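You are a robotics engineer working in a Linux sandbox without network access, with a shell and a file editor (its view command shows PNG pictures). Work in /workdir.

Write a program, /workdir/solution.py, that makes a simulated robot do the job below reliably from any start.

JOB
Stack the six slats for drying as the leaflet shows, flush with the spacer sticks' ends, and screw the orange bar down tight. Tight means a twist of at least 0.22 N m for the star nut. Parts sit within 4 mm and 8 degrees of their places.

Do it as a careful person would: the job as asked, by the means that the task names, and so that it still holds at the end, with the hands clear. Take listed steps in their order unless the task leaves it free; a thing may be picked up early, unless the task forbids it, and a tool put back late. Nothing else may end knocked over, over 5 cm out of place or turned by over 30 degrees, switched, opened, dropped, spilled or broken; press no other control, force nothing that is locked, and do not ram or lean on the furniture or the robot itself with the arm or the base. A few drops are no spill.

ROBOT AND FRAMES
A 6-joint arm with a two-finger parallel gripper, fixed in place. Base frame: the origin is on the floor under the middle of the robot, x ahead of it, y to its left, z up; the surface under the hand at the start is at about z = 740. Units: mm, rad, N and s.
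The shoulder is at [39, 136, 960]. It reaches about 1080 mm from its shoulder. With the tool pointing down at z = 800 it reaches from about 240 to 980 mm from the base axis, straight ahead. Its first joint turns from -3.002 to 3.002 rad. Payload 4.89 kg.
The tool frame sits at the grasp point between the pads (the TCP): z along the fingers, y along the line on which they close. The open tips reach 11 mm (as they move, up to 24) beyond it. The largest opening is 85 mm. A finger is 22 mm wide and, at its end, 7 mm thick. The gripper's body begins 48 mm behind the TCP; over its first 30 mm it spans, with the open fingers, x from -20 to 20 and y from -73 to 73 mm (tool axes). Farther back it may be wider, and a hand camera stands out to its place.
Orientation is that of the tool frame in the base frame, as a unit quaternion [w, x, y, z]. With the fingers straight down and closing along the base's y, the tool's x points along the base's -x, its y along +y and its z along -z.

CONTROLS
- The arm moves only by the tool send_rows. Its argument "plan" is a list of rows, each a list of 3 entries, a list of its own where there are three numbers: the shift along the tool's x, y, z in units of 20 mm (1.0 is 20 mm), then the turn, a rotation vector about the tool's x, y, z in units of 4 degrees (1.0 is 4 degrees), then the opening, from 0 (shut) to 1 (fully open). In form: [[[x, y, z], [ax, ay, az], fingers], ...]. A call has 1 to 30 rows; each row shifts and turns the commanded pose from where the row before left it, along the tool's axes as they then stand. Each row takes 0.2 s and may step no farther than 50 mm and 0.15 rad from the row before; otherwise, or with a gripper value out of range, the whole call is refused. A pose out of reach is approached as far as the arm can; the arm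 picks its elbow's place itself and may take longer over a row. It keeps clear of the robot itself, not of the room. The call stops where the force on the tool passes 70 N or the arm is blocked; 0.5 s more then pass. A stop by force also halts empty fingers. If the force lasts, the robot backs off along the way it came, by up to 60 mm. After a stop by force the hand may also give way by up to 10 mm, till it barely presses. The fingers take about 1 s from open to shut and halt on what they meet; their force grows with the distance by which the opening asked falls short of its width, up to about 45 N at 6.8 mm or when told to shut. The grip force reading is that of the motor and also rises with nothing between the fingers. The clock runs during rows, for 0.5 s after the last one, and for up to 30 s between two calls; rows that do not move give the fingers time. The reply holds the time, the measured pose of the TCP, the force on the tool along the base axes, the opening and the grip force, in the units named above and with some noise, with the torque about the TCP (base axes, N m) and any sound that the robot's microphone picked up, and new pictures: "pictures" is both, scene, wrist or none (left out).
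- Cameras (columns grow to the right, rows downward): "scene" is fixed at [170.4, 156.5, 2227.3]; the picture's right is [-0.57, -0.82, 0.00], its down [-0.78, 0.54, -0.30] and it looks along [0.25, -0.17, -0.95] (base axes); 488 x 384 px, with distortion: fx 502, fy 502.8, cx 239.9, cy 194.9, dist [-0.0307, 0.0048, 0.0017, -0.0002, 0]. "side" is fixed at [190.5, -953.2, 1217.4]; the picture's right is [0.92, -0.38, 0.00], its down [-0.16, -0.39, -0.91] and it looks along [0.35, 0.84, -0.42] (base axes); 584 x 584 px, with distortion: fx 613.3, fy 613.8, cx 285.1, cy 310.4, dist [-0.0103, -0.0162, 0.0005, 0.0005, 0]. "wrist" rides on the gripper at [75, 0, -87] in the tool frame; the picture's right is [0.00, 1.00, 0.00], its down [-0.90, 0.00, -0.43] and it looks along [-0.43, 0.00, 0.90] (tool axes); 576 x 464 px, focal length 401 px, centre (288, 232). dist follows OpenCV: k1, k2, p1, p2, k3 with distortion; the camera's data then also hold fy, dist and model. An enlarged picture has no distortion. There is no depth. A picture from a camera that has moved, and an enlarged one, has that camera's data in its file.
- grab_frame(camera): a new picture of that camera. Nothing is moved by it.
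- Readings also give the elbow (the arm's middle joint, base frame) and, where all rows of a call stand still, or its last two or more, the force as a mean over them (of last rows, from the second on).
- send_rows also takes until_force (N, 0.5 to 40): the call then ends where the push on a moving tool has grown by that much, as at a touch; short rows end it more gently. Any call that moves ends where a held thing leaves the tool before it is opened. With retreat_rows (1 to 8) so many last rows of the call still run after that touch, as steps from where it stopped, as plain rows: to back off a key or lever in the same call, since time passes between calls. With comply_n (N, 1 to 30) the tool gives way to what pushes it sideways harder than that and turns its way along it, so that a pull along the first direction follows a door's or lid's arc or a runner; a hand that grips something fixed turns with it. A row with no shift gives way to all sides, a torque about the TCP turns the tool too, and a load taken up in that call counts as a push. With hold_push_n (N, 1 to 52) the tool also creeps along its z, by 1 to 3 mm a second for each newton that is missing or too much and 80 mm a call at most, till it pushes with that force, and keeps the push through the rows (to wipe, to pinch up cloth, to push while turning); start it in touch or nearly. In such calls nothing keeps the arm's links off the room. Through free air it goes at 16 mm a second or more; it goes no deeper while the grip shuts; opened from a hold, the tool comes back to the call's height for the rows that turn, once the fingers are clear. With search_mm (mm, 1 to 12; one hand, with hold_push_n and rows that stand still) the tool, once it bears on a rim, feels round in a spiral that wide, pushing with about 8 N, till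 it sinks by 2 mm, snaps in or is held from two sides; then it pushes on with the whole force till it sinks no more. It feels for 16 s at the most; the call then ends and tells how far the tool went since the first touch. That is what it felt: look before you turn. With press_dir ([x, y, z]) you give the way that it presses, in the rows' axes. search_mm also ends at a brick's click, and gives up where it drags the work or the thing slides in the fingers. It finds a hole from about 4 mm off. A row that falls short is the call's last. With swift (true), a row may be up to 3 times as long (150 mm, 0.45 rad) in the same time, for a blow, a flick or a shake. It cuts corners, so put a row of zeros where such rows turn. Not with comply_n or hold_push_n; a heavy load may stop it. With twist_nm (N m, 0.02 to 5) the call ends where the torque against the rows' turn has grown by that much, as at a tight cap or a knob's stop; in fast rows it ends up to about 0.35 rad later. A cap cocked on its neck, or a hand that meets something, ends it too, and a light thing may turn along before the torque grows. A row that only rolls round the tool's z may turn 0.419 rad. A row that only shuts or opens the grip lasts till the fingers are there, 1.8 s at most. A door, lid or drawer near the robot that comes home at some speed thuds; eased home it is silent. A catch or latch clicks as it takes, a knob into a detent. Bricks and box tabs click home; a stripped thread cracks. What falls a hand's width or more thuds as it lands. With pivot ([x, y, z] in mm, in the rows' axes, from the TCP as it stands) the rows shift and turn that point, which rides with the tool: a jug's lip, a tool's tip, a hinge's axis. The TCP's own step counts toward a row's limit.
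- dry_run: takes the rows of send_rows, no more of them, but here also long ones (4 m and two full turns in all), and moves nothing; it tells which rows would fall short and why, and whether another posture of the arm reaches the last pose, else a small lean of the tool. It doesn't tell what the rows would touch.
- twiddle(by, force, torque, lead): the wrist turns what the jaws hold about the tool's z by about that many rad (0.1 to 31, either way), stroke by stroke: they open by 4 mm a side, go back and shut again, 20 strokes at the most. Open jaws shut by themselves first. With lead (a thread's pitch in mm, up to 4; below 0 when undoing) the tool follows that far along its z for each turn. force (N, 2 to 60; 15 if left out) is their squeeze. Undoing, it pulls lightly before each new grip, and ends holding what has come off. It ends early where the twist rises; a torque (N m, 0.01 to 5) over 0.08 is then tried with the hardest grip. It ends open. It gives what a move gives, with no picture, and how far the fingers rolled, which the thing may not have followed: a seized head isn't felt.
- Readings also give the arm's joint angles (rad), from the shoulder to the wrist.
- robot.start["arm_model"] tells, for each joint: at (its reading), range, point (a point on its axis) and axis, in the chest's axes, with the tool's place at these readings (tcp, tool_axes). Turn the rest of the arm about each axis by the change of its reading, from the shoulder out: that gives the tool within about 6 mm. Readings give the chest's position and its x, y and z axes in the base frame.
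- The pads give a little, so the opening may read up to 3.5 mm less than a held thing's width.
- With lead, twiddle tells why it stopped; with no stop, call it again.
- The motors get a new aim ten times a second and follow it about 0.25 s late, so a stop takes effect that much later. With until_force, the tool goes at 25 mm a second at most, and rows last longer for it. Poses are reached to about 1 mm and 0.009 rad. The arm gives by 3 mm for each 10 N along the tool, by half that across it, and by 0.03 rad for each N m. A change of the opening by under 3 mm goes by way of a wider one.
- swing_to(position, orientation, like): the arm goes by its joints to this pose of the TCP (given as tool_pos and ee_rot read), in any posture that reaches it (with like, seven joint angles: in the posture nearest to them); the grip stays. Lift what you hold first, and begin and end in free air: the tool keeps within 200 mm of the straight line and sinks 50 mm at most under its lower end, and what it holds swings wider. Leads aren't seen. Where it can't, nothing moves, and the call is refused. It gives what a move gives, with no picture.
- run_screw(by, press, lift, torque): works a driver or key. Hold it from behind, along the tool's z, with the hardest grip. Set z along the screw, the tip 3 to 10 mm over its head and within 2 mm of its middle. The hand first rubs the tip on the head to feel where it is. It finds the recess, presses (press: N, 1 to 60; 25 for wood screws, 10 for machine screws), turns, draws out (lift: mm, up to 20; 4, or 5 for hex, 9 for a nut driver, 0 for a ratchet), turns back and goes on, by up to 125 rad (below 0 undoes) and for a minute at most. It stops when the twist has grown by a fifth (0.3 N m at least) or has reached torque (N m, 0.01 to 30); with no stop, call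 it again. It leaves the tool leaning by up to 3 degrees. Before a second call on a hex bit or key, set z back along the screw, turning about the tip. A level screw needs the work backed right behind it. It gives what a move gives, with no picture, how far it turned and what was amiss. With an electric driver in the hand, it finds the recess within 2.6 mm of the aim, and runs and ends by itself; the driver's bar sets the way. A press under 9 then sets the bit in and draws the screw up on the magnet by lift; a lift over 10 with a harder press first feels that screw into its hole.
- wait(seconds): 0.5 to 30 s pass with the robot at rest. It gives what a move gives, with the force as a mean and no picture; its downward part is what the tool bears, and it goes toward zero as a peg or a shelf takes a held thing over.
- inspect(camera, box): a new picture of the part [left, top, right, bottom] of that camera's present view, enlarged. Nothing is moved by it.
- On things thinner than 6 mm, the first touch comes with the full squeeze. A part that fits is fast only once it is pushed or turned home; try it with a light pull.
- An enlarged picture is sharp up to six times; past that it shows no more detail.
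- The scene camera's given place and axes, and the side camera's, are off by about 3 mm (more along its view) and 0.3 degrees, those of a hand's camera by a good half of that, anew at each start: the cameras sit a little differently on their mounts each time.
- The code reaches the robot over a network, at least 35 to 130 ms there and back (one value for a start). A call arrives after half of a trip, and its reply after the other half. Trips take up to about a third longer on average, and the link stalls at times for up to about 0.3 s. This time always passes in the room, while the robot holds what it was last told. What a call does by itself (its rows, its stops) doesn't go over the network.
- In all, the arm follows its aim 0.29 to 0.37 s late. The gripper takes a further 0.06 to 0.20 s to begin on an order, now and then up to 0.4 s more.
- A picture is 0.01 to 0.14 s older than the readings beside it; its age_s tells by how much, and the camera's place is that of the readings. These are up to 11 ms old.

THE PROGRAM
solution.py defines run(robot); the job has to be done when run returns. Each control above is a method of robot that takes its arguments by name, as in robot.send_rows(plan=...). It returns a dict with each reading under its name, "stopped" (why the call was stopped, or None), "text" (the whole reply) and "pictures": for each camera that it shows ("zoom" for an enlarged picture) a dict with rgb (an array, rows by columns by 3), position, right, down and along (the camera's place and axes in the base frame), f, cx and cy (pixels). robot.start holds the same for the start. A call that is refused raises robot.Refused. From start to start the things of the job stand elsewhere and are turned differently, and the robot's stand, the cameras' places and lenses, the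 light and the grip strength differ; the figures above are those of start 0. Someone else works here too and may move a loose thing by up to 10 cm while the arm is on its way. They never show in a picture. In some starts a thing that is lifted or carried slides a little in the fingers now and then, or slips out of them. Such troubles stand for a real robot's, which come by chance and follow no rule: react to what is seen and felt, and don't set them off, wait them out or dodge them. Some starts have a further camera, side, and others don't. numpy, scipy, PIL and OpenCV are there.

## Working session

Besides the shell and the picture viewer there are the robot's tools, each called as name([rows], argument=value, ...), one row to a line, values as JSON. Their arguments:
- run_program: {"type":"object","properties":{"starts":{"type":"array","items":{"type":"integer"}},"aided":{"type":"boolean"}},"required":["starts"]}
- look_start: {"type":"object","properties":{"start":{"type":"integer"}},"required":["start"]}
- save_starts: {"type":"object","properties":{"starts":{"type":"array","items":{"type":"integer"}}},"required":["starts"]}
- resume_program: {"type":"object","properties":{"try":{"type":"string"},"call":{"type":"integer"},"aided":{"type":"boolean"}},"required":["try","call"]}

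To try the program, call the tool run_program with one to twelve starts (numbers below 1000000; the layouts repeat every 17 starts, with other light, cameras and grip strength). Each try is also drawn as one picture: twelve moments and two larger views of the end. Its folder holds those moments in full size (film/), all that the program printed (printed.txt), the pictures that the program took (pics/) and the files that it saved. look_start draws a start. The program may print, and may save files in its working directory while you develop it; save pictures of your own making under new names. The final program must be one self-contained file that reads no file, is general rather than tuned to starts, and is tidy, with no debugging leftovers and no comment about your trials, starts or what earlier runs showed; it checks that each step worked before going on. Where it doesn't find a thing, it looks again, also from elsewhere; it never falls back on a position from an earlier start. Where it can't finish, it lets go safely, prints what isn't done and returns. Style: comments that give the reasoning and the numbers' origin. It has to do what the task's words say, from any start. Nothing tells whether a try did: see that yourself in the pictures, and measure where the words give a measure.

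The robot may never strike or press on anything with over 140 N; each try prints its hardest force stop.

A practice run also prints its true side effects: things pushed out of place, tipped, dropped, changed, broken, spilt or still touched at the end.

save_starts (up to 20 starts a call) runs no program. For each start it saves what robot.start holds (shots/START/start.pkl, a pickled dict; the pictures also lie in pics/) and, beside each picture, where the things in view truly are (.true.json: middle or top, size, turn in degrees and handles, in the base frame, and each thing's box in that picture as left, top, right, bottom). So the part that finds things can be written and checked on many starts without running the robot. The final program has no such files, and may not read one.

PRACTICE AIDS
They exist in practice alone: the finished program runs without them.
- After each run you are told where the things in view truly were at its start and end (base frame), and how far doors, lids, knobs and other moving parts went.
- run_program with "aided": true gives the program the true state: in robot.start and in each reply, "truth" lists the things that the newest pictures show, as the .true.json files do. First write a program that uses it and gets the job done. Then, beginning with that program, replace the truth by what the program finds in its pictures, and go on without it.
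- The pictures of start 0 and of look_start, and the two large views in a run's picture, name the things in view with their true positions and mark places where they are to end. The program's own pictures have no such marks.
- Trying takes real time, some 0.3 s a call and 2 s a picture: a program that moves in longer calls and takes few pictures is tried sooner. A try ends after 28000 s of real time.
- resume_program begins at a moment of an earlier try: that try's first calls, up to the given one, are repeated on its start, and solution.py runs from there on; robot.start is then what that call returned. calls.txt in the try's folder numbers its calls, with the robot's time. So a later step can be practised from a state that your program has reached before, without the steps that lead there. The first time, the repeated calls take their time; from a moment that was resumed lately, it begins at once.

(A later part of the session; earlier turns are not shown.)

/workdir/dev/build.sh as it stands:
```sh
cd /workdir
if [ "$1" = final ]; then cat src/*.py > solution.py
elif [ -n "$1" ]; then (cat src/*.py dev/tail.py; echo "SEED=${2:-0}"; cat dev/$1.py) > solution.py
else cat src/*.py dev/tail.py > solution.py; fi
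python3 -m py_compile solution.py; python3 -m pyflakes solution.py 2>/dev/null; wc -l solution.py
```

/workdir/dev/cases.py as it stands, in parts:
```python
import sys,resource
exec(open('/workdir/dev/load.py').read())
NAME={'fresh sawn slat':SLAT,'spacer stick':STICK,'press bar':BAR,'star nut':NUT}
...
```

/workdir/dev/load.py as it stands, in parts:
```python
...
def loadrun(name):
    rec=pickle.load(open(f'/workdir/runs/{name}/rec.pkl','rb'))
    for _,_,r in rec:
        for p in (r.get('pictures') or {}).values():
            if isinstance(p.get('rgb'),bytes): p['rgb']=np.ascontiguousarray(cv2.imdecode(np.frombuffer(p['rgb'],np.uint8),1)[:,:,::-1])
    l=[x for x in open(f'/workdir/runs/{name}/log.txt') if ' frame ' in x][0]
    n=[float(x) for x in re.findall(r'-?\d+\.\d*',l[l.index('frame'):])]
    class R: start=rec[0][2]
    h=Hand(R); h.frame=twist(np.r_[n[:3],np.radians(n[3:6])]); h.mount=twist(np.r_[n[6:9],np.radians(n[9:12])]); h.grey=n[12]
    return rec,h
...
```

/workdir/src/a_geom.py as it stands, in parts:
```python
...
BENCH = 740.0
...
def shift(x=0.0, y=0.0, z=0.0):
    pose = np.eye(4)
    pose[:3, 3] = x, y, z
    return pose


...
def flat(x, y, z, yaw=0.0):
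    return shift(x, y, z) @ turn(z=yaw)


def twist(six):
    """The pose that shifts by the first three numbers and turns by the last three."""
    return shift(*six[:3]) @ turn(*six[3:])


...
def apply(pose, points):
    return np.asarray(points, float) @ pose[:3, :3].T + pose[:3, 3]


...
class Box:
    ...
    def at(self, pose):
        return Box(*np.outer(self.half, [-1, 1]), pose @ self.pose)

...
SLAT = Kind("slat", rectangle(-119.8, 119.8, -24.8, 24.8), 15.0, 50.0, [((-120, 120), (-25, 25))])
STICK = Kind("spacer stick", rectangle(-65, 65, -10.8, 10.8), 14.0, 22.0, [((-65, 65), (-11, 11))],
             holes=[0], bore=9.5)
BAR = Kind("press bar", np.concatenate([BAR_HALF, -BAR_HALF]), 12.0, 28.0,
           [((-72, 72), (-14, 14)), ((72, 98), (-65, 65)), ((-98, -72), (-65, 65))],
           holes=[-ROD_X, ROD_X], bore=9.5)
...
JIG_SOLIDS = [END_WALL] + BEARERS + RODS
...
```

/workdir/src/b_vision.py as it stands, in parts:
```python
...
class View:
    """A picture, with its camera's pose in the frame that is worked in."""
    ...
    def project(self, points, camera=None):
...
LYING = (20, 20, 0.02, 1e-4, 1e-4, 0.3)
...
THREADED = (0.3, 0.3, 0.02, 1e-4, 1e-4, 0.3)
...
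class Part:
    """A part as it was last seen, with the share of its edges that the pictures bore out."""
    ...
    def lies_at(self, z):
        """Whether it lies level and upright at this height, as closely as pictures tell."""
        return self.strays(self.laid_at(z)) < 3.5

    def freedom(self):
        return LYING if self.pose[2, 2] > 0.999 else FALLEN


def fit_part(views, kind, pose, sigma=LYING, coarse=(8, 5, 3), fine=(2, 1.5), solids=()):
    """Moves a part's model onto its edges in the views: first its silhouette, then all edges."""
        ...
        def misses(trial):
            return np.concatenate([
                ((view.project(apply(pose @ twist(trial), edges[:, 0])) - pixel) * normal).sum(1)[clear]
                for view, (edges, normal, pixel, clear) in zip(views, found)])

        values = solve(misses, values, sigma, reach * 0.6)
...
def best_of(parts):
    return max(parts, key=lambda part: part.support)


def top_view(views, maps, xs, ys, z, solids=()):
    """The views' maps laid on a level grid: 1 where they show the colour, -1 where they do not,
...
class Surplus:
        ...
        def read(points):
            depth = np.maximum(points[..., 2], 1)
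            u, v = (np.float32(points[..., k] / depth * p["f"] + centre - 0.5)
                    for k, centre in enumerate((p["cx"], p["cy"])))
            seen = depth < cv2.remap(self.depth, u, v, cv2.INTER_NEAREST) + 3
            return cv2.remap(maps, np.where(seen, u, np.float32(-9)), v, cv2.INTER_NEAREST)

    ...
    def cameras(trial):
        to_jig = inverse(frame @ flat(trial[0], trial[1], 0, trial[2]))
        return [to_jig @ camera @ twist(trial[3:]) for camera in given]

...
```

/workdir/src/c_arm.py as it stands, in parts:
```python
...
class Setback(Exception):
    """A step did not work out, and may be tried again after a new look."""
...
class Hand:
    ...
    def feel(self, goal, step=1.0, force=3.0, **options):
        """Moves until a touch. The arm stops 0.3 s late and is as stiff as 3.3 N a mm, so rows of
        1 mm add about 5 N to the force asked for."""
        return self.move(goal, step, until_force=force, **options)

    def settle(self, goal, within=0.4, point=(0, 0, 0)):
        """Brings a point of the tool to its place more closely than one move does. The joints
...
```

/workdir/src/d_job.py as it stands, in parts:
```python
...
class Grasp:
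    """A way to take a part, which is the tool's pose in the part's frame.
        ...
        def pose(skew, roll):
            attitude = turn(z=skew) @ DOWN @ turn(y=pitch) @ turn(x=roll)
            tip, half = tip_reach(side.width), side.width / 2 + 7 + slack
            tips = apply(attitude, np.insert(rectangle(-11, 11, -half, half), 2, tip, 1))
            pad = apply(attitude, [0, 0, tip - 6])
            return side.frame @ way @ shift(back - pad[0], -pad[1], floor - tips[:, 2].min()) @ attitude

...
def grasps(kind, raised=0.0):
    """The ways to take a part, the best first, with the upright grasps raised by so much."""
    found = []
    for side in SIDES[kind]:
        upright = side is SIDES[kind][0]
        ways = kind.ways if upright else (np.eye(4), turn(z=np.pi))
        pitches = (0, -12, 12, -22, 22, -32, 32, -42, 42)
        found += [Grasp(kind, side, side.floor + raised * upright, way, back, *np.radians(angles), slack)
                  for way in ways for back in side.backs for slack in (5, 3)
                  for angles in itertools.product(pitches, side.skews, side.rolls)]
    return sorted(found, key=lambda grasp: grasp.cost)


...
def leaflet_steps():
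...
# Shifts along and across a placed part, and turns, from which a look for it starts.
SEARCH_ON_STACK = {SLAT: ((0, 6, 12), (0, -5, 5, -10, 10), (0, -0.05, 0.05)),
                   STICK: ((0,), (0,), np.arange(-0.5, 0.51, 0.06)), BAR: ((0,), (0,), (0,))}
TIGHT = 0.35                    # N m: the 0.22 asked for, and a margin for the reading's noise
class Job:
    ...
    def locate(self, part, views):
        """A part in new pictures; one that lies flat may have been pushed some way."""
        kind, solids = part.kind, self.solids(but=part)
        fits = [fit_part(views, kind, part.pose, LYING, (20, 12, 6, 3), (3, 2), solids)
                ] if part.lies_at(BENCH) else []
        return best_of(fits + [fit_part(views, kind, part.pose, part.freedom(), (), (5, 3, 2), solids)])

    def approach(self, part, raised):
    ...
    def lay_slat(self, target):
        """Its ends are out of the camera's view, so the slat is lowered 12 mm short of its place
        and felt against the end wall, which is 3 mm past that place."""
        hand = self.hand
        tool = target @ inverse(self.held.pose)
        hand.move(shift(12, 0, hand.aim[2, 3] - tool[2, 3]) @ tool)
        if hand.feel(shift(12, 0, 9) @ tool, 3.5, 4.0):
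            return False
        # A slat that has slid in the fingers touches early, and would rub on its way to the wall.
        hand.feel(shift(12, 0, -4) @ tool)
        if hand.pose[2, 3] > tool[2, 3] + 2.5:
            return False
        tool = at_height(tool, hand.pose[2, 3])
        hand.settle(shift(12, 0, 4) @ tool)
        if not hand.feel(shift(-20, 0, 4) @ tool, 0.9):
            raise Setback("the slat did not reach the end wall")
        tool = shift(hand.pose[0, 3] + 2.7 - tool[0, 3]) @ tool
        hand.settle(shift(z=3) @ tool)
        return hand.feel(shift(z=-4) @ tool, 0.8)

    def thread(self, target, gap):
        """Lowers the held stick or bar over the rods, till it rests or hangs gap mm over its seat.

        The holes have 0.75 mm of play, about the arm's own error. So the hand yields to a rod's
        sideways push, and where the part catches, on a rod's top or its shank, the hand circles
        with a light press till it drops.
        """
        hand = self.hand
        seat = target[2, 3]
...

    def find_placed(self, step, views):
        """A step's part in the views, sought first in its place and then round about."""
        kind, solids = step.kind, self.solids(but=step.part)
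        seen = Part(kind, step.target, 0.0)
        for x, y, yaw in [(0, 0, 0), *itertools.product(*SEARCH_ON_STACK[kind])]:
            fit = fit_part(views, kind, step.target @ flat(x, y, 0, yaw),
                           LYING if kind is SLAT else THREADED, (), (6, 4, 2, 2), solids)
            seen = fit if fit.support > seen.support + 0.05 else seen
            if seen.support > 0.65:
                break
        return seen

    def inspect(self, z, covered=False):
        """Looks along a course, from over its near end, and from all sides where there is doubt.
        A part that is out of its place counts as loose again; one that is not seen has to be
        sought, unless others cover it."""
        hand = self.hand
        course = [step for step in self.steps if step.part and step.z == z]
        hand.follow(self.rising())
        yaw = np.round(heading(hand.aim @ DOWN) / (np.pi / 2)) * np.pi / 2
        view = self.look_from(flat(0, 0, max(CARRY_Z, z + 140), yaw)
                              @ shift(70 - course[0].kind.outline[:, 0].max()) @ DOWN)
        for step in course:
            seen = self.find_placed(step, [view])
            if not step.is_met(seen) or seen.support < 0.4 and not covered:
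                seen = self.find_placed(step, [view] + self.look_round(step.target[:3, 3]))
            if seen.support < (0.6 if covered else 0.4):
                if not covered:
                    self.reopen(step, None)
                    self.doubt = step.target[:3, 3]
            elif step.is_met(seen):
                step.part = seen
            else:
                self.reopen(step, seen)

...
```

View /tmp/m.png

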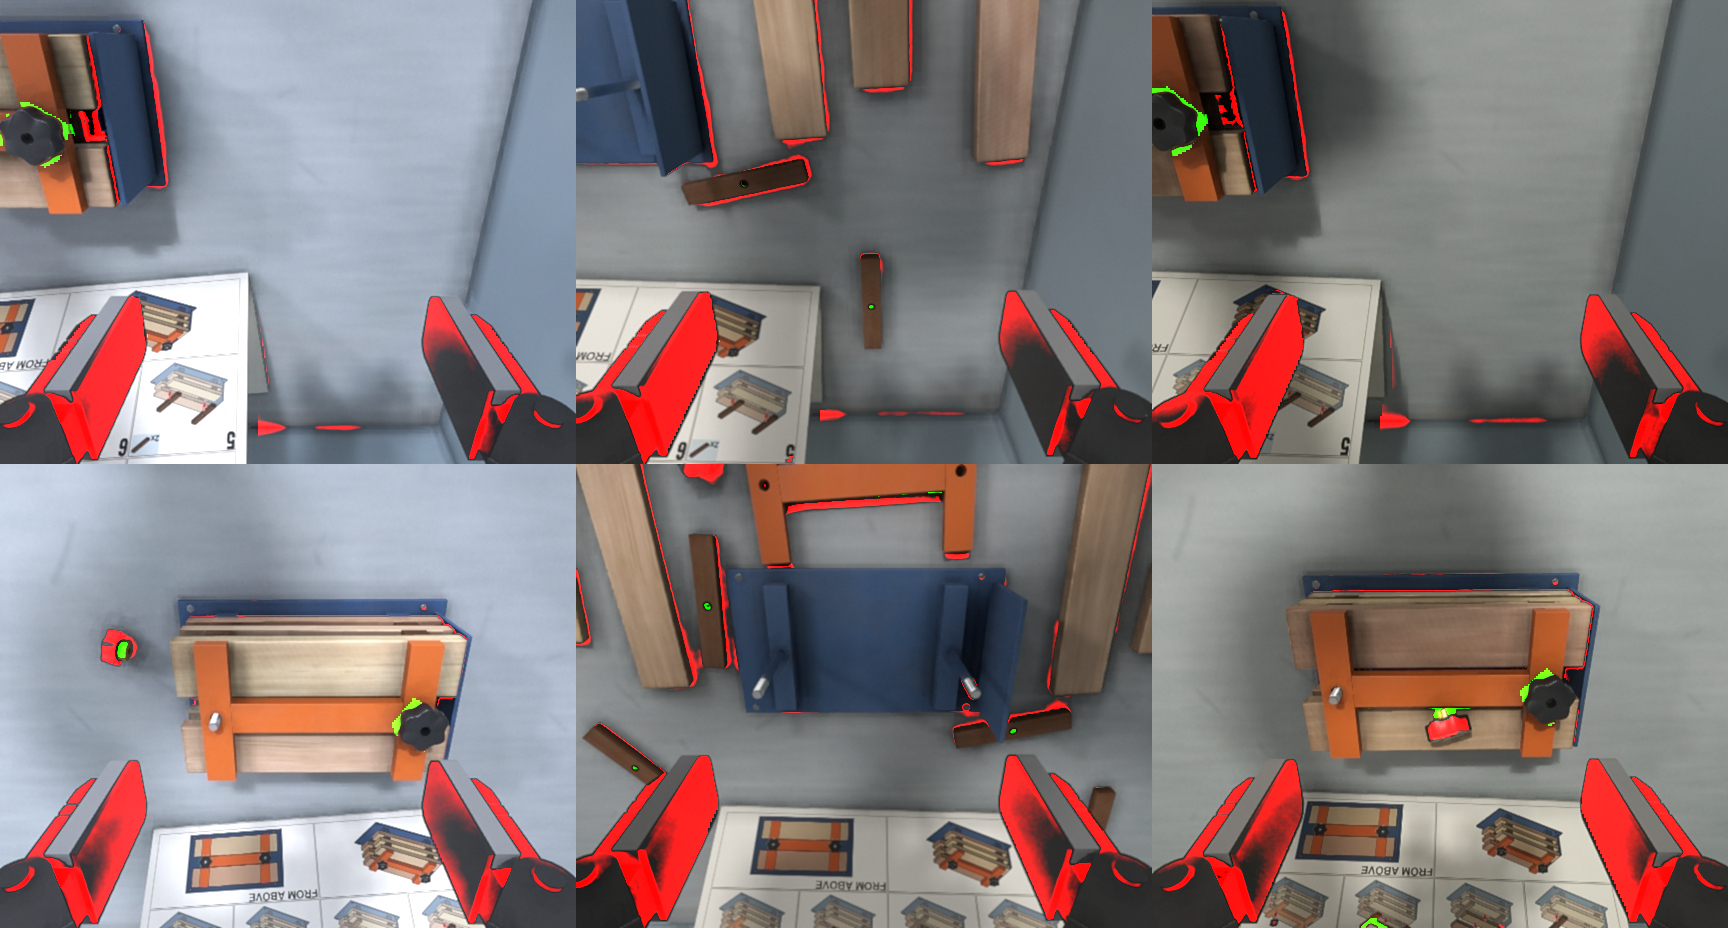

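```bash
cd /workdir/runs/020_start26; ls | head; ls pics | head -5; ls pics | wc -l; sed -n 166,188p calls.txt | cut -c1-260; df -h /workdir | tail -1; du -sh /workdir/runs
```

```text
calls.txt
film
film.png
log.txt
pics
printed.txt
solution.py
000_scene.json
000_scene.png
000_side.json
000_side.png
000_wrist.json
170
166 357.2 s send_rows
167 362.1 s send_rows
168 363.1 s send_rows
169 364.1 s send_rows
170 369.6 s send_rows
171 373.0 s send_rows
172 374.0 s send_rows
173 374.9 s send_rows
174 375.9 s send_rows
175 376.8 s send_rows
176 378.3 s send_rows
177 379.2 s send_rows
178 380.2 s send_rows
179 381.1 s send_rows
180 382.1 s send_rows
181 383.6 s send_rows
182 385.5 s send_rows
183 387.2 s send_rows
184 389.2 s send_rows
185 390.3 s send_rows
186 391.2 s send_rows
187 395.4 s send_rows
188 396.4 s send_rows
/dev/vda        252G  3.5G   78G   5% /
2.0G	/workdir/runs
```

```bash
cd /workdir/runs/020_start26; ls pics | grep wrist.png | tr '\n' ' '; cat pics/185_wrist.json 2>/dev/null | head -c 800
```

```text
000_wrist.png 004_wrist.png 007_wrist.png 009_wrist.png 012_wrist.png 014_wrist.png 017_wrist.png 020_wrist.png 023_wrist.png 026_wrist.png 028_wrist.png 031_wrist.png 034_wrist.png 038_wrist.png 049_wrist.png 071_wrist.png 075_wrist.png 088_wrist.png 106_wrist.png 110_wrist.png 122_wrist.png 153_wrist.png 156_wrist.png 167_wrist.png 187_wrist.png 190_wrist.png 202_wrist.png 220_wrist.png 224_wrist.png 233_wrist.png 249_wrist.png 252_wrist.png 254_wrist.png 256_wrist.png 259_wrist.png 263_wrist.png 271_wrist.png 289_wrist.png 292_wrist.png 295_wrist.png 297_wrist.png 300_wrist.png 302_wrist.png 304_wrist.png 307_wrist.png 309_wrist.png 311_wrist.png 313_wrist.png 315_wrist.png 317_wrist.png 328_wrist.png 351_wrist.png 355_wrist.png 365_wrist.png 380_wrist.png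 383_wrist.png 394_wrist.png 408_wrist.png 411_wrist.png 421_wrist.png 434_wrist.png 438_wrist.png 451_wrist.png 473_wrist.png 487_wrist.png 496_wrist.png 512_wrist.png 525_wrist.png 527_wrist.png 529_wrist.png 532_wrist.png 534_wrist.png 536_wrist.png 538_wrist.png 540_wrist.png 542_wrist.png 544_wrist.png 547_wrist.png 549_wrist.png 551_wrist.png 553_wrist.png 556_wrist.png 
```

```bash
cd /workdir/runs/020_start26; cat pics/202_wrist.json | head -c 1500; python3 -c "
import cv2,numpy as np
cv2.imwrite('/tmp/m.png',np.hstack([cv2.imread(f'pics/{n}_wrist.png') for n in (190,202,233)]))"
```

```text
{"position": [686.6, -9.0, 992.4], "right": [1.0, 0.002, 0.0023], "down": [0.0008, -0.9029, 0.4298], "along": [0.0029, -0.4298, -0.9029], "f": 400.6, "cx": 288.0, "cy": 232.0, "age_s": 0.028}
```

View /tmp/m.png

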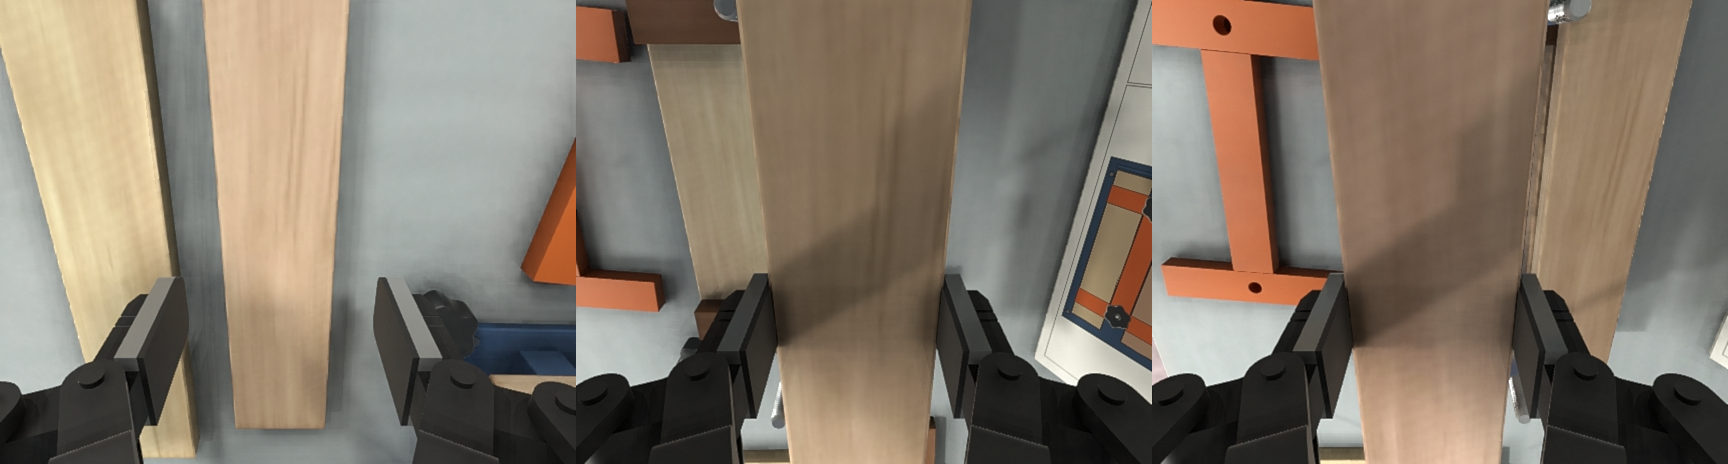

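```bash
cd /workdir/runs/020_start26; python3 -c "
import cv2,numpy as np
cv2.imwrite('/tmp/m.png',np.hstack([cv2.imread(f'pics/{n}_wrist.png') for n in (220,249,289)]))"
```

```text
(no output)
```

View /tmp/m.png

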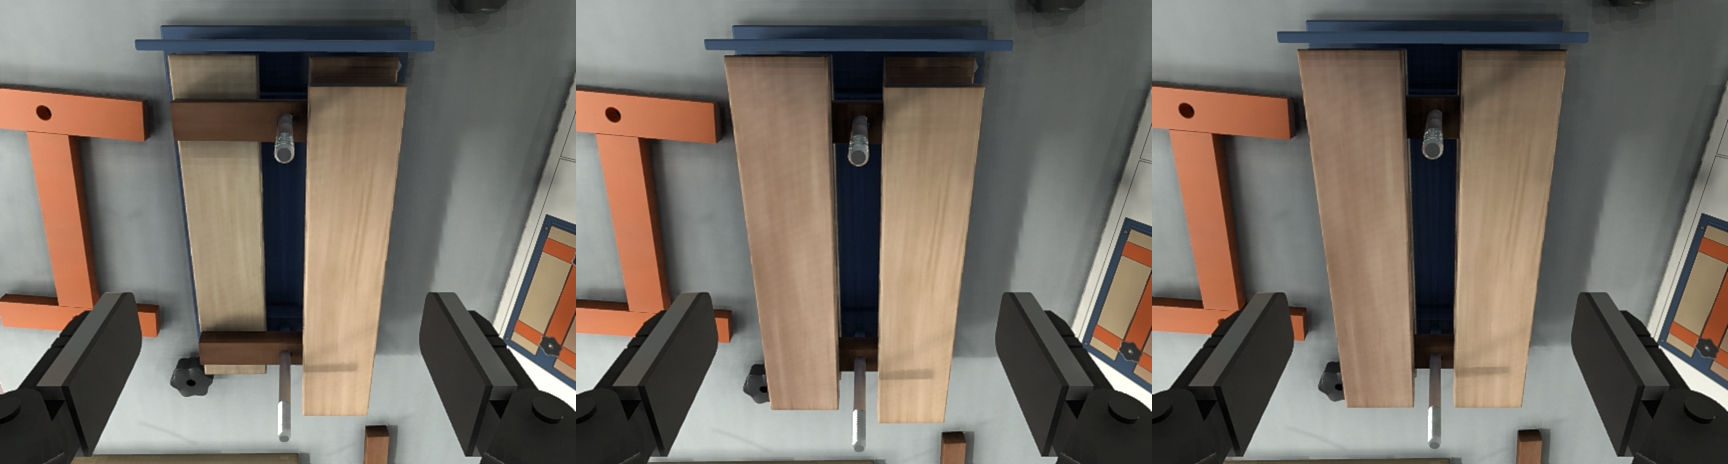

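```bash
cd /workdir; cat > dev/t15.py <<'E'
import json
exec(open('/workdir/dev/load.py').read())
def pv(run,n):
    l=[x for x in open(f'/workdir/runs/{run}/log.txt') if ' frame ' in x][0]
    v=[float(x) for x in re.findall(r'-?\d+\.\d*',l[l.index('frame'):])]
    p=json.load(open(f'/workdir/runs/{run}/pics/{n}_wrist.json')); p['rgb']=cv2.imread(f'/workdir/runs/{run}/pics/{n}_wrist.png')[:,:,::-1].copy()
    return View(p,twist(np.r_[v[:3],np.radians(v[3:6])]),twist(np.r_[v[6:9],np.radians(v[9:12])]),v[12])
S=leaflet_steps()
for n,k in ((220,4),(249,4),(249,5),(289,4),(289,5)):
    v=pv('020_start26',n)
    solids=JIG_SOLIDS+[b.at(s.target) for s in S[:4] for b in s.kind.boxes]
    for x in (0,6,12,18):
        f=fit_part([v],SLAT,S[k].target@shift(x),LYING,(),(6,4,2,2),solids)
        print(n,k,x,f.pose[:2,3],round(f.support,2))
E
python3 dev/t15.py
```

```text
220 4 0 [-1.97 37.9 ] 0.73
220 4 6 [ 4.98 37.92] 0.47
220 4 12 [14.02 37.97] 0.9
220 4 18 [14.01 37.97] 0.88
249 4 0 [-2.52 37.99] 0.7
249 4 6 [ 4.96 38.01] 0.53
249 4 12 [13.76 38.07] 0.9
249 4 18 [13.79 38.08] 0.9
249 5 0 [  0.14 -40.39] 0.88
249 5 6 [  5.12 -40.39] 0.55
249 5 12 [  9.22 -40.4 ] 0.28
249 5 18 [ 17.38 -40.43] 0.07
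289 4 0 [ 0.24 39.1 ] 0.89
289 4 6 [ 4.7  39.09] 0.67
289 4 12 [14.71 39.01] 0.08
289 4 18 [21.78 38.96] 0.08
289 5 0 [  0.1  -40.44] 0.91
289 5 6 [  4.5  -40.44] 0.7
289 5 12 [ 15.2  -40.47] 0.05
289 5 18 [ 19.64 -40.48] 0.03
```

```bash
cd /workdir; grep -n -B3 -A12 "TOOK slat" runs/020_start17/log.txt | grep -A14 "cost [0-9]" | cut -c1-170 | head -50; python3 - <<'E'
import glob,re,numpy as np
D=[]
for f in glob.glob('/workdir/runs/0[12]*/log.txt'):
    L=open(f).read().split('\n'); cur=None
    for l in L:
        if 'TOOK' in l: kind='slat' if 'TOOK slat' in l else None; cur=[]
        elif '  held (' in l: cur=[]
        elif 'feel True' in l and cur is not None: cur.append([float(x) for x in re.search(r'\((.*?)\|',l)[1].split(',')])
        elif 'let go' in l and kind and len(cur)==3: D.append((cur[2][2]-cur[0][2],cur[1][0],f))
a=np.array([d[:2] for d in D]); print(len(a)); print(np.sort(a[:,0]).round(1)[[0,1,2,3,-8,-7,-6,-5,-4,-3,-2,-1]]); print(np.sort(a[:,1]).round(1)[[0,1,2,3,-8,-7,-6,-5,-4,-3,-2,-1]])
E
```

```text
101-[980] TOOK spacer stick (-297.4,250.4,740.0|[-0.   0.  91.9]) cost 32 plain False w 22.0 F 35.3 call 402
102-[990]     feel True (-301.3,120.3,740.0|[-0.4  0.2 92. ]) err [-0.7 -0.5] F [0.2 0.4 0.9]
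103-[991]   let go (-301.3,120.3,740.0|[-0.4  0.2 92. ])
104-[1008] TOOK spacer stick (-301.1,120.9,740.0|[-0.   0.  91.9]) cost -5 plain True w 21.9 F 35.2 call 417
105-[1014] INJECT spacer stick (-208.5,97.7,907.0|[ 128.4 -125.8    0.4])
--
161-[1555]   let go (84.2,-0.7,808.0|[-0.3  0.1 90.3])
162-[1560]   seen (-84.5,-0.3,808.0|[ 0.  -0.  89.7]) sup 0.82 truth-est [ 0.2 -0.3  0. ] yaw 0.2 tilt 0 call 628
163-[1560]   seen (84.3,-0.8,808.0|[ 0.  -0.  90.3]) sup 0.93 truth-est [-0.6  0.   0. ] yaw -0.4 tilt 0 call 628
164:[1577] TOOK slat (240.1,-61.9,740.0|[-0.   0.  89.7]) cost -5 plain True w 49.9 F 34.3 call 639
165-[1582]   held (0.2,0.3,-23.3|[-0.   0.  -0.1]) sup 0.85 truth-est [-1.1 -0.4 -0.6] yaw 0.1 tilt 0 call 641
166-[1591]     feel True (11.7,41.0,822.0|[-0.2  0.  -0.1]) err [-0.3  1. ] F [ 0.6 -0.2 -0.5]
167-[1598]     feel True (-1.5,39.0,826.2|[-0.2 -0.  -0.1]) err [18.5 -0.9] F [ 0.5 -0.6 -1.4]
168-[1600]     feel True (1.5,40.2,822.0|[-0.2  0.  -0.1]) err [0.3 0.2] F [ 0.6 -0.9  0.2]
169-[1602]   let go (1.5,40.2,822.0|[-0.2  0.  -0.1])
--
171:[1623] TOOK slat (-414.4,-46.2,740.0|[ 0.   0.  95.5]) cost 11 plain True w 50.7 F 34.7 call 664
172-[1628]   drift (-0.6,1.1,4.1|[-0.1  0.1  0.2])
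173-[1629]   held (-1.2,0.2,-28.7|[-0.   0.2  0. ]) sup 0.86 truth-est [ 1.7 -1.1  0.3] yaw -0.2 tilt 8 call 666
174-[1636]     feel True (12.3,-41.4,825.1|[-0.   0.1 -0. ]) err [ 0.3 -1.4] F [ 0.1 -0.5 -0.1]
175-[1639]   held (-1.0,0.1,-28.8|[-0.   0.2  0.1]) sup 0.87 truth-est [ 0.9 -0.7  0.6] yaw -0.1 tilt 8 call 671
176-[1646]     feel True (13.1,-40.4,825.0|[ 0.  -0.   0.1]) err [ 1.1 -0.5] F [ 0.2 -0.3  0.2]
177-[1649]   held (-1.1,-0.1,-28.9|[-0.   0.2  0.1]) sup 0.89 truth-est [ 1.5 -0.6  0.8] yaw -0.1 tilt 8 call 676
178-[1656]     feel True (11.8,-39.1,824.9|[ 0.1 -0.   0.1]) err [-0.2  0.8] F [ 0.2  0.6 -0.1]
179-[1656] SETBACK in place the slat does not go into its place call 679 (12.7,-39.1,853.8|[  0.1 179.8   0.1])
180-[1664]   drift (-4.2,-0.4,-1.3|[ 0.3 -0.1  0.3])
181-[1669]     feel True (210.5,-0.3,743.1|[-0.1 -0.3 89.7]) err [ 0.4 -3.6] F [ 0.7 -0.5  1. ]
182-[1670]   let go (210.5,-0.3,743.1|[-0.1 -0.3 89.7])
183-[1678]   drift (0.7,-3.8,0.3|[ 0.1 -0.2 -0.1])
184-[1698]   round [ 12.7 -39.1 853.8] 4
185-[1729] loose bar(3,-154,740;0.92) nut(-146,-200,740;0.92) nut(143,-173,740;0.86) slat(211,2,740;0.86)
223
[-1.  -0.7 -0.5 -0.5  0.3  0.3  0.4  0.4  0.4  0.6  0.9  5.2]
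[-5.2 -5.  -4.9 -4.5 -1.1 -1.1 -1.1 -1.  -0.9 -0.9 -0.7 11.3]
```

```bash
cd /workdir; cp -r src dev/src_021pre; python3 - <<'E'
p='src/d_job.py'; s=open(p).read()
old=s[s.index("        # A slat that has slid in the fingers touches early"):s.index("    def thread(self")]
new='''        hand.feel(shift(12, 0, -4) @ tool)
        early = hand.pose[2, 3] - tool[2, 3]
        if early > 2.5:
            # It hangs lower in the fingers than it seemed to; the next look starts from that.
            self.held.pose = shift(z=early) @ self.held.pose
            return False
        tool = shift(z=early) @ tool
        hand.settle(shift(12, 0, 4) @ tool)
        if not hand.feel(shift(-20, 0, 4) @ tool, 0.9):
            raise Setback("the slat did not reach the end wall")
        tool = shift(hand.pose[0, 3] + 2.7 - tool[0, 3]) @ tool
        hand.settle(shift(z=3) @ tool)
        # If it now lands higher than before, it has slid meanwhile and rubbed short of the wall.
        return hand.feel(shift(z=-4) @ tool, 0.8) and hand.pose[2, 3] < tool[2, 3] + 1.8

'''
s=s.replace(old,new)
old=s[s.index("    def find_placed"):s.index("    def inspect(self")]
new='''    def find_placed(self, step, views):
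        """A step's part in the views, sought first in its place and then round about. Every
        shift along a slat is tried, since the end of the slat under it may pass for its own."""
        kind, solids = step.kind, self.solids(but=step.part)
        along, across, turns = SEARCH_ON_STACK[kind]
        seen = Part(kind, step.target, 0.0)
        for y, yaw in itertools.product(across, turns):
            for x in along:
                fit = fit_part(views, kind, step.target @ flat(x, y, 0, yaw),
                               LYING if kind is SLAT else THREADED, (), (6, 4, 2, 2), solids)
                seen = fit if fit.support > seen.support + 0.05 else seen
            if seen.support > 0.65:
                break
        return seen

'''
s=s.replace(old,new)
s=s.replace('''SEARCH_ON_STACK = {SLAT: ((0, 6, 12), (0, -5, 5, -10, 10), (0, -0.05, 0.05)),
                   STICK: ((0,), (0,), np.arange(-0.5, 0.51, 0.06)), BAR: ((0,), (0,), (0,))}''',
'''SEARCH_ON_STACK = {SLAT: ((0, 6, 12, 18), (0, -5, 5, -10, 10), (0, -0.05, 0.05)),
                   STICK: ((0,), (0,), sorted(0.06 * np.arange(-8, 9), key=abs)),
                   BAR: ((0,), (0,), (0,))}''')
open(p,'w').write(s)
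E
awk 'length>100{print FILENAME":"FNR": "$0}' src/*.py
```

```text
src/b_vision.py:187:                 ((view.project(apply(pose @ twist(trial), edges[:, 0])) - pixel) * normal).sum(1)[clear]
src/b_vision.py:469:                 for view, camera, (edges, normal, pixel, clear) in zip(views, cameras(trial), found)])
src/b_vision.py:520:     warm = top_view(views, [(np.clip(view.warm, -0.12, 0) + 1) / 2 for view in views], xs, ys, BENCH)
src/d_job.py:51:             return side.frame @ way @ shift(back - pad[0], -pad[1], floor - tips[:, 2].min()) @ attitude
src/d_job.py:78:         found += [Grasp(kind, side, side.floor + raised * upright, way, back, *np.radians(angles), slack)
src/d_job.py:317:         first flat on the bench, then in any attitude. One that lies in its place counts as placed."""
src/d_job.py:392:         return best_of(fits + [fit_part(views, kind, part.pose, part.freedom(), (), (5, 3, 2), solids)])
```

```bash
cd /workdir; python3 - <<'E'
def rep(p,a,b):
    s=open(p).read(); assert s.count(a)==1,(a,s.count(a)); open(p,'w').write(s.replace(a,b))
v='src/b_vision.py'; j='src/d_job.py'
rep(v,'''            return np.concatenate([
                ((view.project(apply(pose @ twist(trial), edges[:, 0])) - pixel) * normal).sum(1)[clear]
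                for view, (edges, normal, pixel, clear) in zip(views, found)])
''','''            moved = pose @ twist(trial)
            return np.concatenate([
                ((view.project(apply(moved, edges[:, 0])) - pixel) * normal).sum(1)[clear]
                for view, (edges, normal, pixel, clear) in zip(views, found)])
''')
rep(v,'''                for view, camera, (edges, normal, pixel, clear) in zip(views, cameras(trial), found)])
''','''                for view, camera, (edges, normal, pixel, clear)
                in zip(views, cameras(trial), found)])
''')
rep(v,'''    warm = top_view(views, [(np.clip(view.warm, -0.12, 0) + 1) / 2 for view in views], xs, ys, BENCH)
''','''    maps = [(np.clip(view.warm, -0.12, 0) + 1) / 2 for view in views]
    warm = top_view(views, maps, xs, ys, BENCH)
''')
rep(j,'''            return side.frame @ way @ shift(back - pad[0], -pad[1], floor - tips[:, 2].min()) @ attitude
''','''            place = shift(back - pad[0], -pad[1], floor - tips[:, 2].min())
            return side.frame @ way @ place @ attitude
''')
rep(j,'''        pitches = (0, -12, 12, -22, 22, -32, 32, -42, 42)
        found += [Grasp(kind, side, side.floor + raised * upright, way, back, *np.radians(angles), slack)
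''','''        floor, pitches = side.floor + raised * upright, (0, -12, 12, -22, 22, -32, 32, -42, 42)
        found += [Grasp(kind, side, floor, way, back, *np.radians(angles), slack)
''')
rep(j,'''        first flat on the bench, then in any attitude. One that lies in its place counts as placed."""''','''        first flat on the bench, then in any attitude. One that lies in its place is done."""''')
rep(j,'''        fits = [fit_part(views, kind, part.pose, LYING, (20, 12, 6, 3), (3, 2), solids)
                ] if part.lies_at(BENCH) else []
        return best_of(fits + [fit_part(views, kind, part.pose, part.freedom(), (), (5, 3, 2), solids)])
''','''        near = fit_part(views, kind, part.pose, part.freedom(), (), (5, 3, 2), solids)
        if not part.lies_at(BENCH):
            return near
        far = fit_part(views, kind, part.pose, LYING, (20, 12, 6, 3), (3, 2), solids)
        return best_of([far, near])
''')
E
awk 'length>100{print FILENAME":"FNR": "$0}' src/*.py; sh dev/build.sh
```

```text
1966 solution.py
```

run_program(starts=[34,35,37,38,39,40], aided=true)

```text
start 34: the program ran to its end; ended at 1358 s after 496 calls; force stops 0; side effects: none; picture: runs/021_start34/film.png
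truly, at the start (base frame, mm): fresh sawn slat middle [531.0, 185.0, 747.0], turned 3.0 degrees; fresh sawn slat middle [523.0, -253.0, 747.0], turned 2.0 degrees; spacer stick middle [697.0, 131.0, 747.0], turned -78.0 degrees; spacer stick middle [747.0, -307.0, 747.0], turned -139.0 degrees; fresh sawn slat middle [484.0, 264.0, 747.0], turned 3.0 degrees; fresh sawn slat middle [471.0, -335.0, 747.0], turned -6.0 degrees; spacer stick middle [850.0, 262.0, 747.0], turned 2.0 degrees; spacer stick middle [556.0, -189.0, 747.0], turned -4.0 degrees; fresh sawn slat middle [554.0, 380.0, 747.0], turned 5.0 degrees; fresh sawn slat middle [478.0, -472.0, 747.0], turned -20.0 degrees; press bar middle [446.0, -38.0, 746.0], turned -86.0 degrees; star nut middle [400.0, 111.0, 751.0], turned 38.0 degrees; star nut middle [427.0, -178.0, 751.0], turned 95.0 degrees; leaflet middle [916.0, -12.0, 873.0], turned -92.0 degrees
truly, at the end (base frame, mm): fresh sawn slat middle [560.0, -35.0, 800.0], turned -90.0 degrees; fresh sawn slat middle [640.0, -35.0, 800.0], turned -90.0 degrees; spacer stick middle [600.0, 50.0, 786.0], turned 180.0 degrees; spacer stick middle [599.0, -121.0, 786.0], turned -180.0 degrees; fresh sawn slat middle [640.0, -35.0, 829.0], turned -90.0 degrees; fresh sawn slat middle [560.0, -35.0, 771.0], turned -90.0 degrees; spacer stick middle [600.0, 51.0, 815.0], turned 0.0 degrees; spacer stick middle [600.0, -121.0, 814.0], turned 0.0 degrees; fresh sawn slat middle [559.0, -36.0, 829.0], turned -89.0 degrees; fresh sawn slat middle [639.0, -36.0, 771.0], turned -90.0 degrees; press bar middle [600.0, -34.0, 842.0], turned -90.0 degrees; star nut middle [600.0, -120.0, 859.0], turned 2.0 degrees; star nut middle [600.0, 50.0, 860.0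], turned 108.0 degrees
truly, parts that move: brown mailer left inner wall turns from 90 (shut) to 0 (open) degrees: 0 at the start, 0 to 0 on the way, 0 at the end; brown mailer left wall top turns from 90 (shut) to 0 (open) degrees: 0 at the start, 0 to 0 on the way, 0 at the end; brown mailer left outer wall turns from 90 (shut) to 0 (open) degrees: 0 at the start, 0 to 0 on the way, 0 at the end; brown mailer left front ear turns from 90 (shut) to 0 (open) degrees: -0 at the start, -0 to -0 on the way, -0 at the end
Trying again: the fingers met something at the press bar.
Done: the slats are stacked and both star nuts are tight.

start 35: the program ran to its end; ended at 1377 s after 504 calls; force stops 0; side effects: none; picture: runs/021_start35/film.png
truly, at the start (base frame, mm): fresh sawn slat middle [136.0, 688.0, 747.0], turned 43.0 degrees; fresh sawn slat middle [444.0, 379.0, 747.0], turned 47.0 degrees; spacer stick middle [295.0, 906.0, 747.0], turned 129.0 degrees; spacer stick middle [747.0, 442.0, 747.0], turned 110.0 degrees; fresh sawn slat middle [87.0, 766.0, 747.0], turned 52.0 degrees; fresh sawn slat middle [503.0, 330.0, 747.0], turned 46.0 degrees; spacer stick middle [235.0, 849.0, 747.0], turned 131.0 degrees; spacer stick middle [638.0, 490.0, 747.0], turned 57.0 degrees; fresh sawn slat middle [7.0, 824.0, 747.0], turned -128.0 degrees; fresh sawn slat middle [614.0, 228.0, 747.0], turned -95.0 degrees; press bar middle [292.0, 439.0, 746.0], turned -41.0 degrees; star nut middle [186.0, 644.0, 751.0], turned 59.0 degrees; star nut middle [424.0, 730.0, 751.0], turned 45.0 degrees
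truly, at the end (base frame, mm): fresh sawn slat middle [406.0, 640.0, 829.0], turned 135.0 degrees; fresh sawn slat middle [406.0, 640.0, 800.0], turned 135.0 degrees; spacer stick middle [439.0, 551.0, 815.0], turned 45.0 degrees; spacer stick middle [438.0, 551.0, 786.0], turned 45.0 degrees; fresh sawn slat middle [407.0, 639.0, 771.0], turned 135.0 degrees; fresh sawn slat middle [350.0, 583.0, 800.0], turned 135.0 degrees; spacer stick middle [318.0, 672.0, 786.0], turned 46.0 degrees; spacer stick middle [317.0, 672.0, 814.0], turned 45.0 degrees; fresh sawn slat middle [349.0, 583.0, 829.0], turned -45.0 degrees; fresh sawn slat middle [351.0, 583.0, 771.0], turned -45.0 degrees; press bar middle [378.0, 611.0, 842.0], turned 135.0 degrees; star nut middle [318.0, 672.0, 859.0], turned -32.0 degrees; star nut middle [438.0, 552.0, 860.0], turned 132.0 degrees
truly, parts that move: workshop door lever turns from 0 (shut) to 40 (open) degrees: -0 at the start, -0 to -0 on the way, -0 at the end; brown mailer left inner wall turns from 90 (shut) to 0 (open) degrees: 0 at the start, 0 to 0 on the way, 0 at the end; brown mailer left wall top turns from 90 (shut) to 0 (open) degrees: 0 at the start, 0 to 0 on the way, 0 at the end; brown mailer left outer wall turns from 90 (shut) to 0 (open) degrees: 0 at the start, 0 to 0 on the way, 0 at the end; brown mailer left lid wing turns from 90 (shut) to 0 (open) degrees: 0 at the start, 0 to 0 on the way, 0 at the end; brown mailer left front ear turns from 90 (shut) to 0 (open) degrees: -0 at the start, -0 to -0 on the way, -0 at the end
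Trying again: the fingers did not close on the spacer stick.
Done: the slats are stacked and both star nuts are tight.

start 37: the program ran to its end; ended at 1435 s after 506 calls; force stops 0; side effects: none; picture: runs/021_start37/film.png
truly, at the start (base frame, mm): fresh sawn slat middle [336.0, 598.0, 747.0], turned 46.0 degrees; fresh sawn slat middle [633.0, 279.0, 747.0], turned 44.0 degrees; spacer stick middle [495.0, 671.0, 747.0], turned -134.0 degrees; spacer stick middle [772.0, 445.0, 747.0], turned -27.0 degrees; fresh sawn slat middle [265.0, 628.0, 747.0], turned 42.0 degrees; fresh sawn slat middle [691.0, 221.0, 747.0], turned 46.0 degrees; spacer stick middle [412.0, 833.0, 747.0], turned 135.0 degrees; spacer stick middle [891.0, 459.0, 747.0], turned -22.0 degrees; fresh sawn slat middle [236.0, 737.0, 747.0], turned 48.0 degrees; fresh sawn slat middle [765.0, 156.0, 747.0], turned 44.0 degrees; press bar middle [411.0, 392.0, 746.0], turned -50.0 degrees; star nut middle [369.0, 762.0, 751.0], turned -45.0 degrees; star nut middle [601.0, 345.0, 751.0], turned 74.0 degrees; workshop door lever middle [-130.0, 538.0, 1021.0], turned to -0.0 degrees (shut 0.0, open 40.0)
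truly, at the end (base frame, mm): fresh sawn slat middle [527.0, 477.0, 829.0], turned -45.0 degrees; fresh sawn slat middle [529.0, 477.0, 800.0], turned -45.0 degrees; spacer stick middle [616.0, 445.0, 786.0], turned -135.0 degrees; spacer stick middle [495.0, 566.0, 786.0], turned 45.0 degrees; fresh sawn slat middle [585.0, 534.0, 800.0], turned -45.0 degrees; fresh sawn slat middle [584.0, 535.0, 829.0], turned -45.0 degrees; spacer stick middle [615.0, 446.0, 815.0], turned -135.0 degrees; spacer stick middle [494.0, 565.0, 814.0], turned 45.0 degrees; fresh sawn slat middle [528.0, 477.0, 771.0], turned -45.0 degrees; fresh sawn slat middle [584.0, 534.0, 771.0], turned -45.0 degrees; press bar middle [555.0, 506.0, 842.0], turned 135.0 degrees; star nut middle [495.0, 566.0, 859.0], turned -160.0 degrees; star nut middle [615.0, 445.0, 860.0], turned 58.0 degrees
truly, parts that move: workshop door lever turns from 0 (shut) to 40 (open) degrees: -0 at the start, -0 to -0 on the way, -0 at the end; brown mailer left inner wall turns from 90 (shut) to 0 (open) degrees: 0 at the start, 0 to 0 on the way, 0 at the end; brown mailer left wall top turns from 90 (shut) to 0 (open) degrees: 0 at the start, 0 to 0 on the way, 0 at the end; brown mailer left outer wall turns from 90 (shut) to 0 (open) degrees: 0 at the start, 0 to 0 on the way, 0 at the end; brown mailer left front ear turns from 90 (shut) to 0 (open) degrees: -0 at the start, -0 to -0 on the way, -0 at the end
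Trying again: the spacer stick is not where it was.
Done: the slats are stacked and both star nuts are tight.

start 38: the program ran to its end; ended at 1644 s after 589 calls; force stops 0; side effects: none; picture: runs/021_start38/film.png
truly, at the start (base frame, mm): fresh sawn slat middle [329.0, 513.0, 747.0], turned 46.0 degrees; fresh sawn slat middle [601.0, 181.0, 747.0], turned -127.0 degrees; spacer stick middle [413.0, 737.0, 747.0], turned -23.0 degrees; spacer stick middle [668.0, 481.0, 747.0], turned 114.0 degrees; fresh sawn slat middle [243.0, 555.0, 747.0], turned 47.0 degrees; fresh sawn slat middle [706.0, 152.0, 747.0], turned 48.0 degrees; spacer stick middle [474.0, 653.0, 747.0], turned 48.0 degrees; spacer stick middle [898.0, 327.0, 747.0], turned -2.0 degrees; fresh sawn slat middle [203.0, 620.0, 747.0], turned 44.0 degrees; fresh sawn slat middle [896.0, 71.0, 747.0], turned 25.0 degrees; press bar middle [418.0, 318.0, 746.0], turned -43.0 degrees; star nut middle [402.0, 493.0, 751.0], turned -148.0 degrees; star nut middle [671.0, 342.0, 751.0], turned -107.0 degrees
truly, at the end (base frame, mm): fresh sawn slat middle [528.0, 407.0, 829.0], turned -44.0 degrees; fresh sawn slat middle [584.0, 464.0, 800.0], turned 135.0 degrees; spacer stick middle [495.0, 496.0, 786.0], turned 45.0 degrees; spacer stick middle [495.0, 495.0, 815.0], turned 45.0 degrees; fresh sawn slat middle [527.0, 406.0, 771.0], turned -45.0 degrees; fresh sawn slat middle [527.0, 407.0, 800.0], turned -45.0 degrees; spacer stick middle [616.0, 375.0, 814.0], turned 45.0 degrees; spacer stick middle [615.0, 375.0, 786.0], turned -136.0 degrees; fresh sawn slat middle [584.0, 463.0, 771.0], turned -45.0 degrees; fresh sawn slat middle [584.0,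 464.0, 829.0], turned -45.0 degrees; press bar middle [555.0, 435.0, 842.0], turned -45.0 degrees; star nut middle [615.0, 375.0, 859.0], turned 176.0 degrees; star nut middle [495.0, 495.0, 860.0], turned -78.0 degrees; leaflet middle [764.0, 631.0, 873.0], turned -47.0 degrees
truly, parts that move: workshop door lever turns from 0 (shut) to 40 (open) degrees: -0 at the start, -0 to -0 on the way, -0 at the end; brown mailer left inner wall turns from 90 (shut) to 0 (open) degrees: 0 at the start, 0 to 0 on the way, 0 at the end; brown mailer left wall top turns from 90 (shut) to 0 (open) degrees: 0 at the start, 0 to 0 on the way, 0 at the end; brown mailer left back ear turns from 90 (shut) to 0 (open) degrees: 0 at the start, 0 to 0 on the way, 0 at the end; brown mailer left outer wall turns from 90 (shut) to 0 (open) degrees: 0 at the start, 0 to 0 on the way, 0 at the end; brown mailer left front ear turns from 90 (shut) to 0 (open) degrees: -0 at the start, -0 to -0 on the way, -0 at the end
Trying again: the fingers met something at the slat.
Trying again: stopped in row 12: the held thing left the tool.
Trying again: stopped in row 14: the held thing left the tool.
Trying again: stopped in row 8: the held thing left the tool.
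Done: the slats are stacked and both star nuts are tight.

start 39: the program ran to its end; ended at 1481 s after 526 calls; force stops 0; side effects: none; picture: runs/021_start39/film.png
truly, at the start (base frame, mm): fresh sawn slat middle [374.0, 482.0, 747.0], turned 43.0 degrees; fresh sawn slat middle [684.0, 234.0, 747.0], turned 31.0 degrees; spacer stick middle [439.0, 659.0, 747.0], turned -34.0 degrees; spacer stick middle [992.0, 394.0, 747.0], turned 140.0 degrees; fresh sawn slat middle [285.0, 528.0, 747.0], turned -132.0 degrees; fresh sawn slat middle [721.0, 110.0, 747.0], turned 44.0 degrees; spacer stick middle [521.0, 784.0, 747.0], turned -93.0 degrees; spacer stick middle [925.0, 163.0, 747.0], turned -128.0 degrees; fresh sawn slat middle [248.0, 593.0, 747.0], turned 44.0 degrees; fresh sawn slat middle [816.0, -41.0, 747.0], turned 150.0 degrees; press bar middle [461.0, 290.0, 746.0], turned -46.0 degrees; star nut middle [180.0, 636.0, 751.0], turned -65.0 degrees; star nut middle [540.0, 103.0, 751.0], turned -47.0 degrees
truly, at the end (base frame, mm): fresh sawn slat middle [563.0, 371.0, 771.0], turned -45.0 degrees; fresh sawn slat middle [561.0, 371.0, 829.0], turned -45.0 degrees; spacer stick middle [530.0, 460.0, 786.0], turned 44.0 degrees; spacer stick middle [650.0, 340.0, 814.0], turned -135.0 degrees; fresh sawn slat middle [620.0, 428.0, 800.0], turned 135.0 degrees; fresh sawn slat middle [562.0, 371.0, 800.0], turned -45.0 degrees; spacer stick middle [531.0, 460.0, 815.0], turned -135.0 degrees; spacer stick middle [651.0, 339.0, 786.0], turned -135.0 degrees; fresh sawn slat middle [619.0, 427.0, 829.0], turned -45.0 degrees; fresh sawn slat middle [619.0, 427.0, 771.0], turned 135.0 degrees; press bar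 middle [591.0, 399.0, 842.0], turned -45.0 degrees; star nut middle [651.0, 339.0, 859.0], turned -76.0 degrees; star nut middle [530.0, 460.0, 859.0], turned -96.0 degrees; leaflet middle [751.0, 611.0, 873.0], turned -49.0 degrees
truly, parts that move: brown mailer left inner wall turns from 90 (shut) to 0 (open) degrees: 0 at the start, 0 to 0 on the way, 0 at the end; brown mailer left wall top turns from 90 (shut) to 0 (open) degrees: 0 at the start, 0 to 0 on the way, 0 at the end; brown mailer left front ear turns from 90 (shut) to 0 (open) degrees: -0 at the start, -0 to -0 on the way, -0 at the end; brown mailer left outer wall turns from 90 (shut) to 0 (open) degrees: 0 at the start, 0 to 0 on the way, 0 at the end; brown mailer left lid wing turns from 90 (shut) to 0 (open) degrees: 0 at the start, 0 to 0 on the way, 0 at the end; brown mailer left back ear turns from 90 (shut) to 0 (open) degrees: 0 at the start, 0 to 0 on the way, 0 at the end
Trying again: the fingers met something at the slat.
Done: the slats are stacked and both star nuts are tight.

start 40: the program ran to its end; ended at 1439 s after 508 calls; force stops 0; side effects: none; picture: runs/021_start40/film.png
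truly, at the start (base frame, mm): fresh sawn slat middle [343.0, 458.0, 747.0], turned 51.0 degrees; fresh sawn slat middle [650.0, 144.0, 747.0], turned 45.0 degrees; spacer stick middle [518.0, 589.0, 747.0], turned -26.0 degrees; spacer stick middle [742.0, 433.0, 747.0], turned 124.0 degrees; fresh sawn slat middle [302.0, 547.0, 747.0], turned 41.0 degrees; fresh sawn slat middle [720.0, 109.0, 747.0], turned 47.0 degrees; spacer stick middle [512.0, 758.0, 747.0], turned 95.0 degrees; spacer stick middle [948.0, 335.0, 747.0], turned -157.0 degrees; fresh sawn slat middle [237.0, 630.0, 747.0], turned -145.0 degrees; fresh sawn slat middle [820.0, 22.0, 747.0], turned -150.0 degrees; press bar middle [486.0, 294.0, 746.0], turned -46.0 degrees; star nut middle [392.0, 397.0, 751.0], turned -97.0 degrees; star nut middle [565.0, 164.0, 751.0], turned 39.0 degrees
truly, at the end (base frame, mm): fresh sawn slat middle [562.0, 371.0, 771.0], turned -45.0 degrees; fresh sawn slat middle [562.0, 371.0, 800.0], turned -45.0 degrees; spacer stick middle [651.0, 340.0, 786.0], turned -135.0 degrees; spacer stick middle [530.0, 460.0, 814.0], turned 45.0 degrees; fresh sawn slat middle [619.0, 428.0, 771.0], turned -45.0 degrees; fresh sawn slat middle [618.0, 427.0, 829.0], turned -45.0 degrees; spacer stick middle [531.0, 460.0, 786.0], turned 45.0 degrees; spacer stick middle [651.0, 339.0, 815.0], turned -135.0 degrees; fresh sawn slat middle [563.0, 372.0, 829.0], turned 135.0 degrees; fresh sawn slat middle [620.0, 428.0, 800.0], turned 134.0 degrees; press bar middle [590.0, 399.0, 842.0], turned -45.0 degrees; star nut middle [530.0, 460.0, 859.0], turned -160.0 degrees; star nut middle [650.0, 340.0, 859.0], turned 56.0 degrees
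truly, parts that move: workshop door lever turns from 0 (shut) to 40 (open) degrees: -0 at the start, -0 to -0 on the way, -0 at the end; brown mailer left inner wall turns from 90 (shut) to 0 (open) degrees: 0 at the start, 0 to 0 on the way, 0 at the end; brown mailer left wall top turns from 90 (shut) to 0 (open) degrees: 0 at the start, 0 to 0 on the way, 0 at the end; brown mailer left outer wall turns from 90 (shut) to 0 (open) degrees: 0 at the start, 0 to 0 on the way, 0 at the end; brown mailer left front ear turns from 90 (shut) to 0 (open) degrees: -0 at the start, -0 to -0 on the way, -0 at the end
Trying again: stopped in row 19: the held thing left the tool.
Done: the slats are stacked and both star nuts are tight.
```

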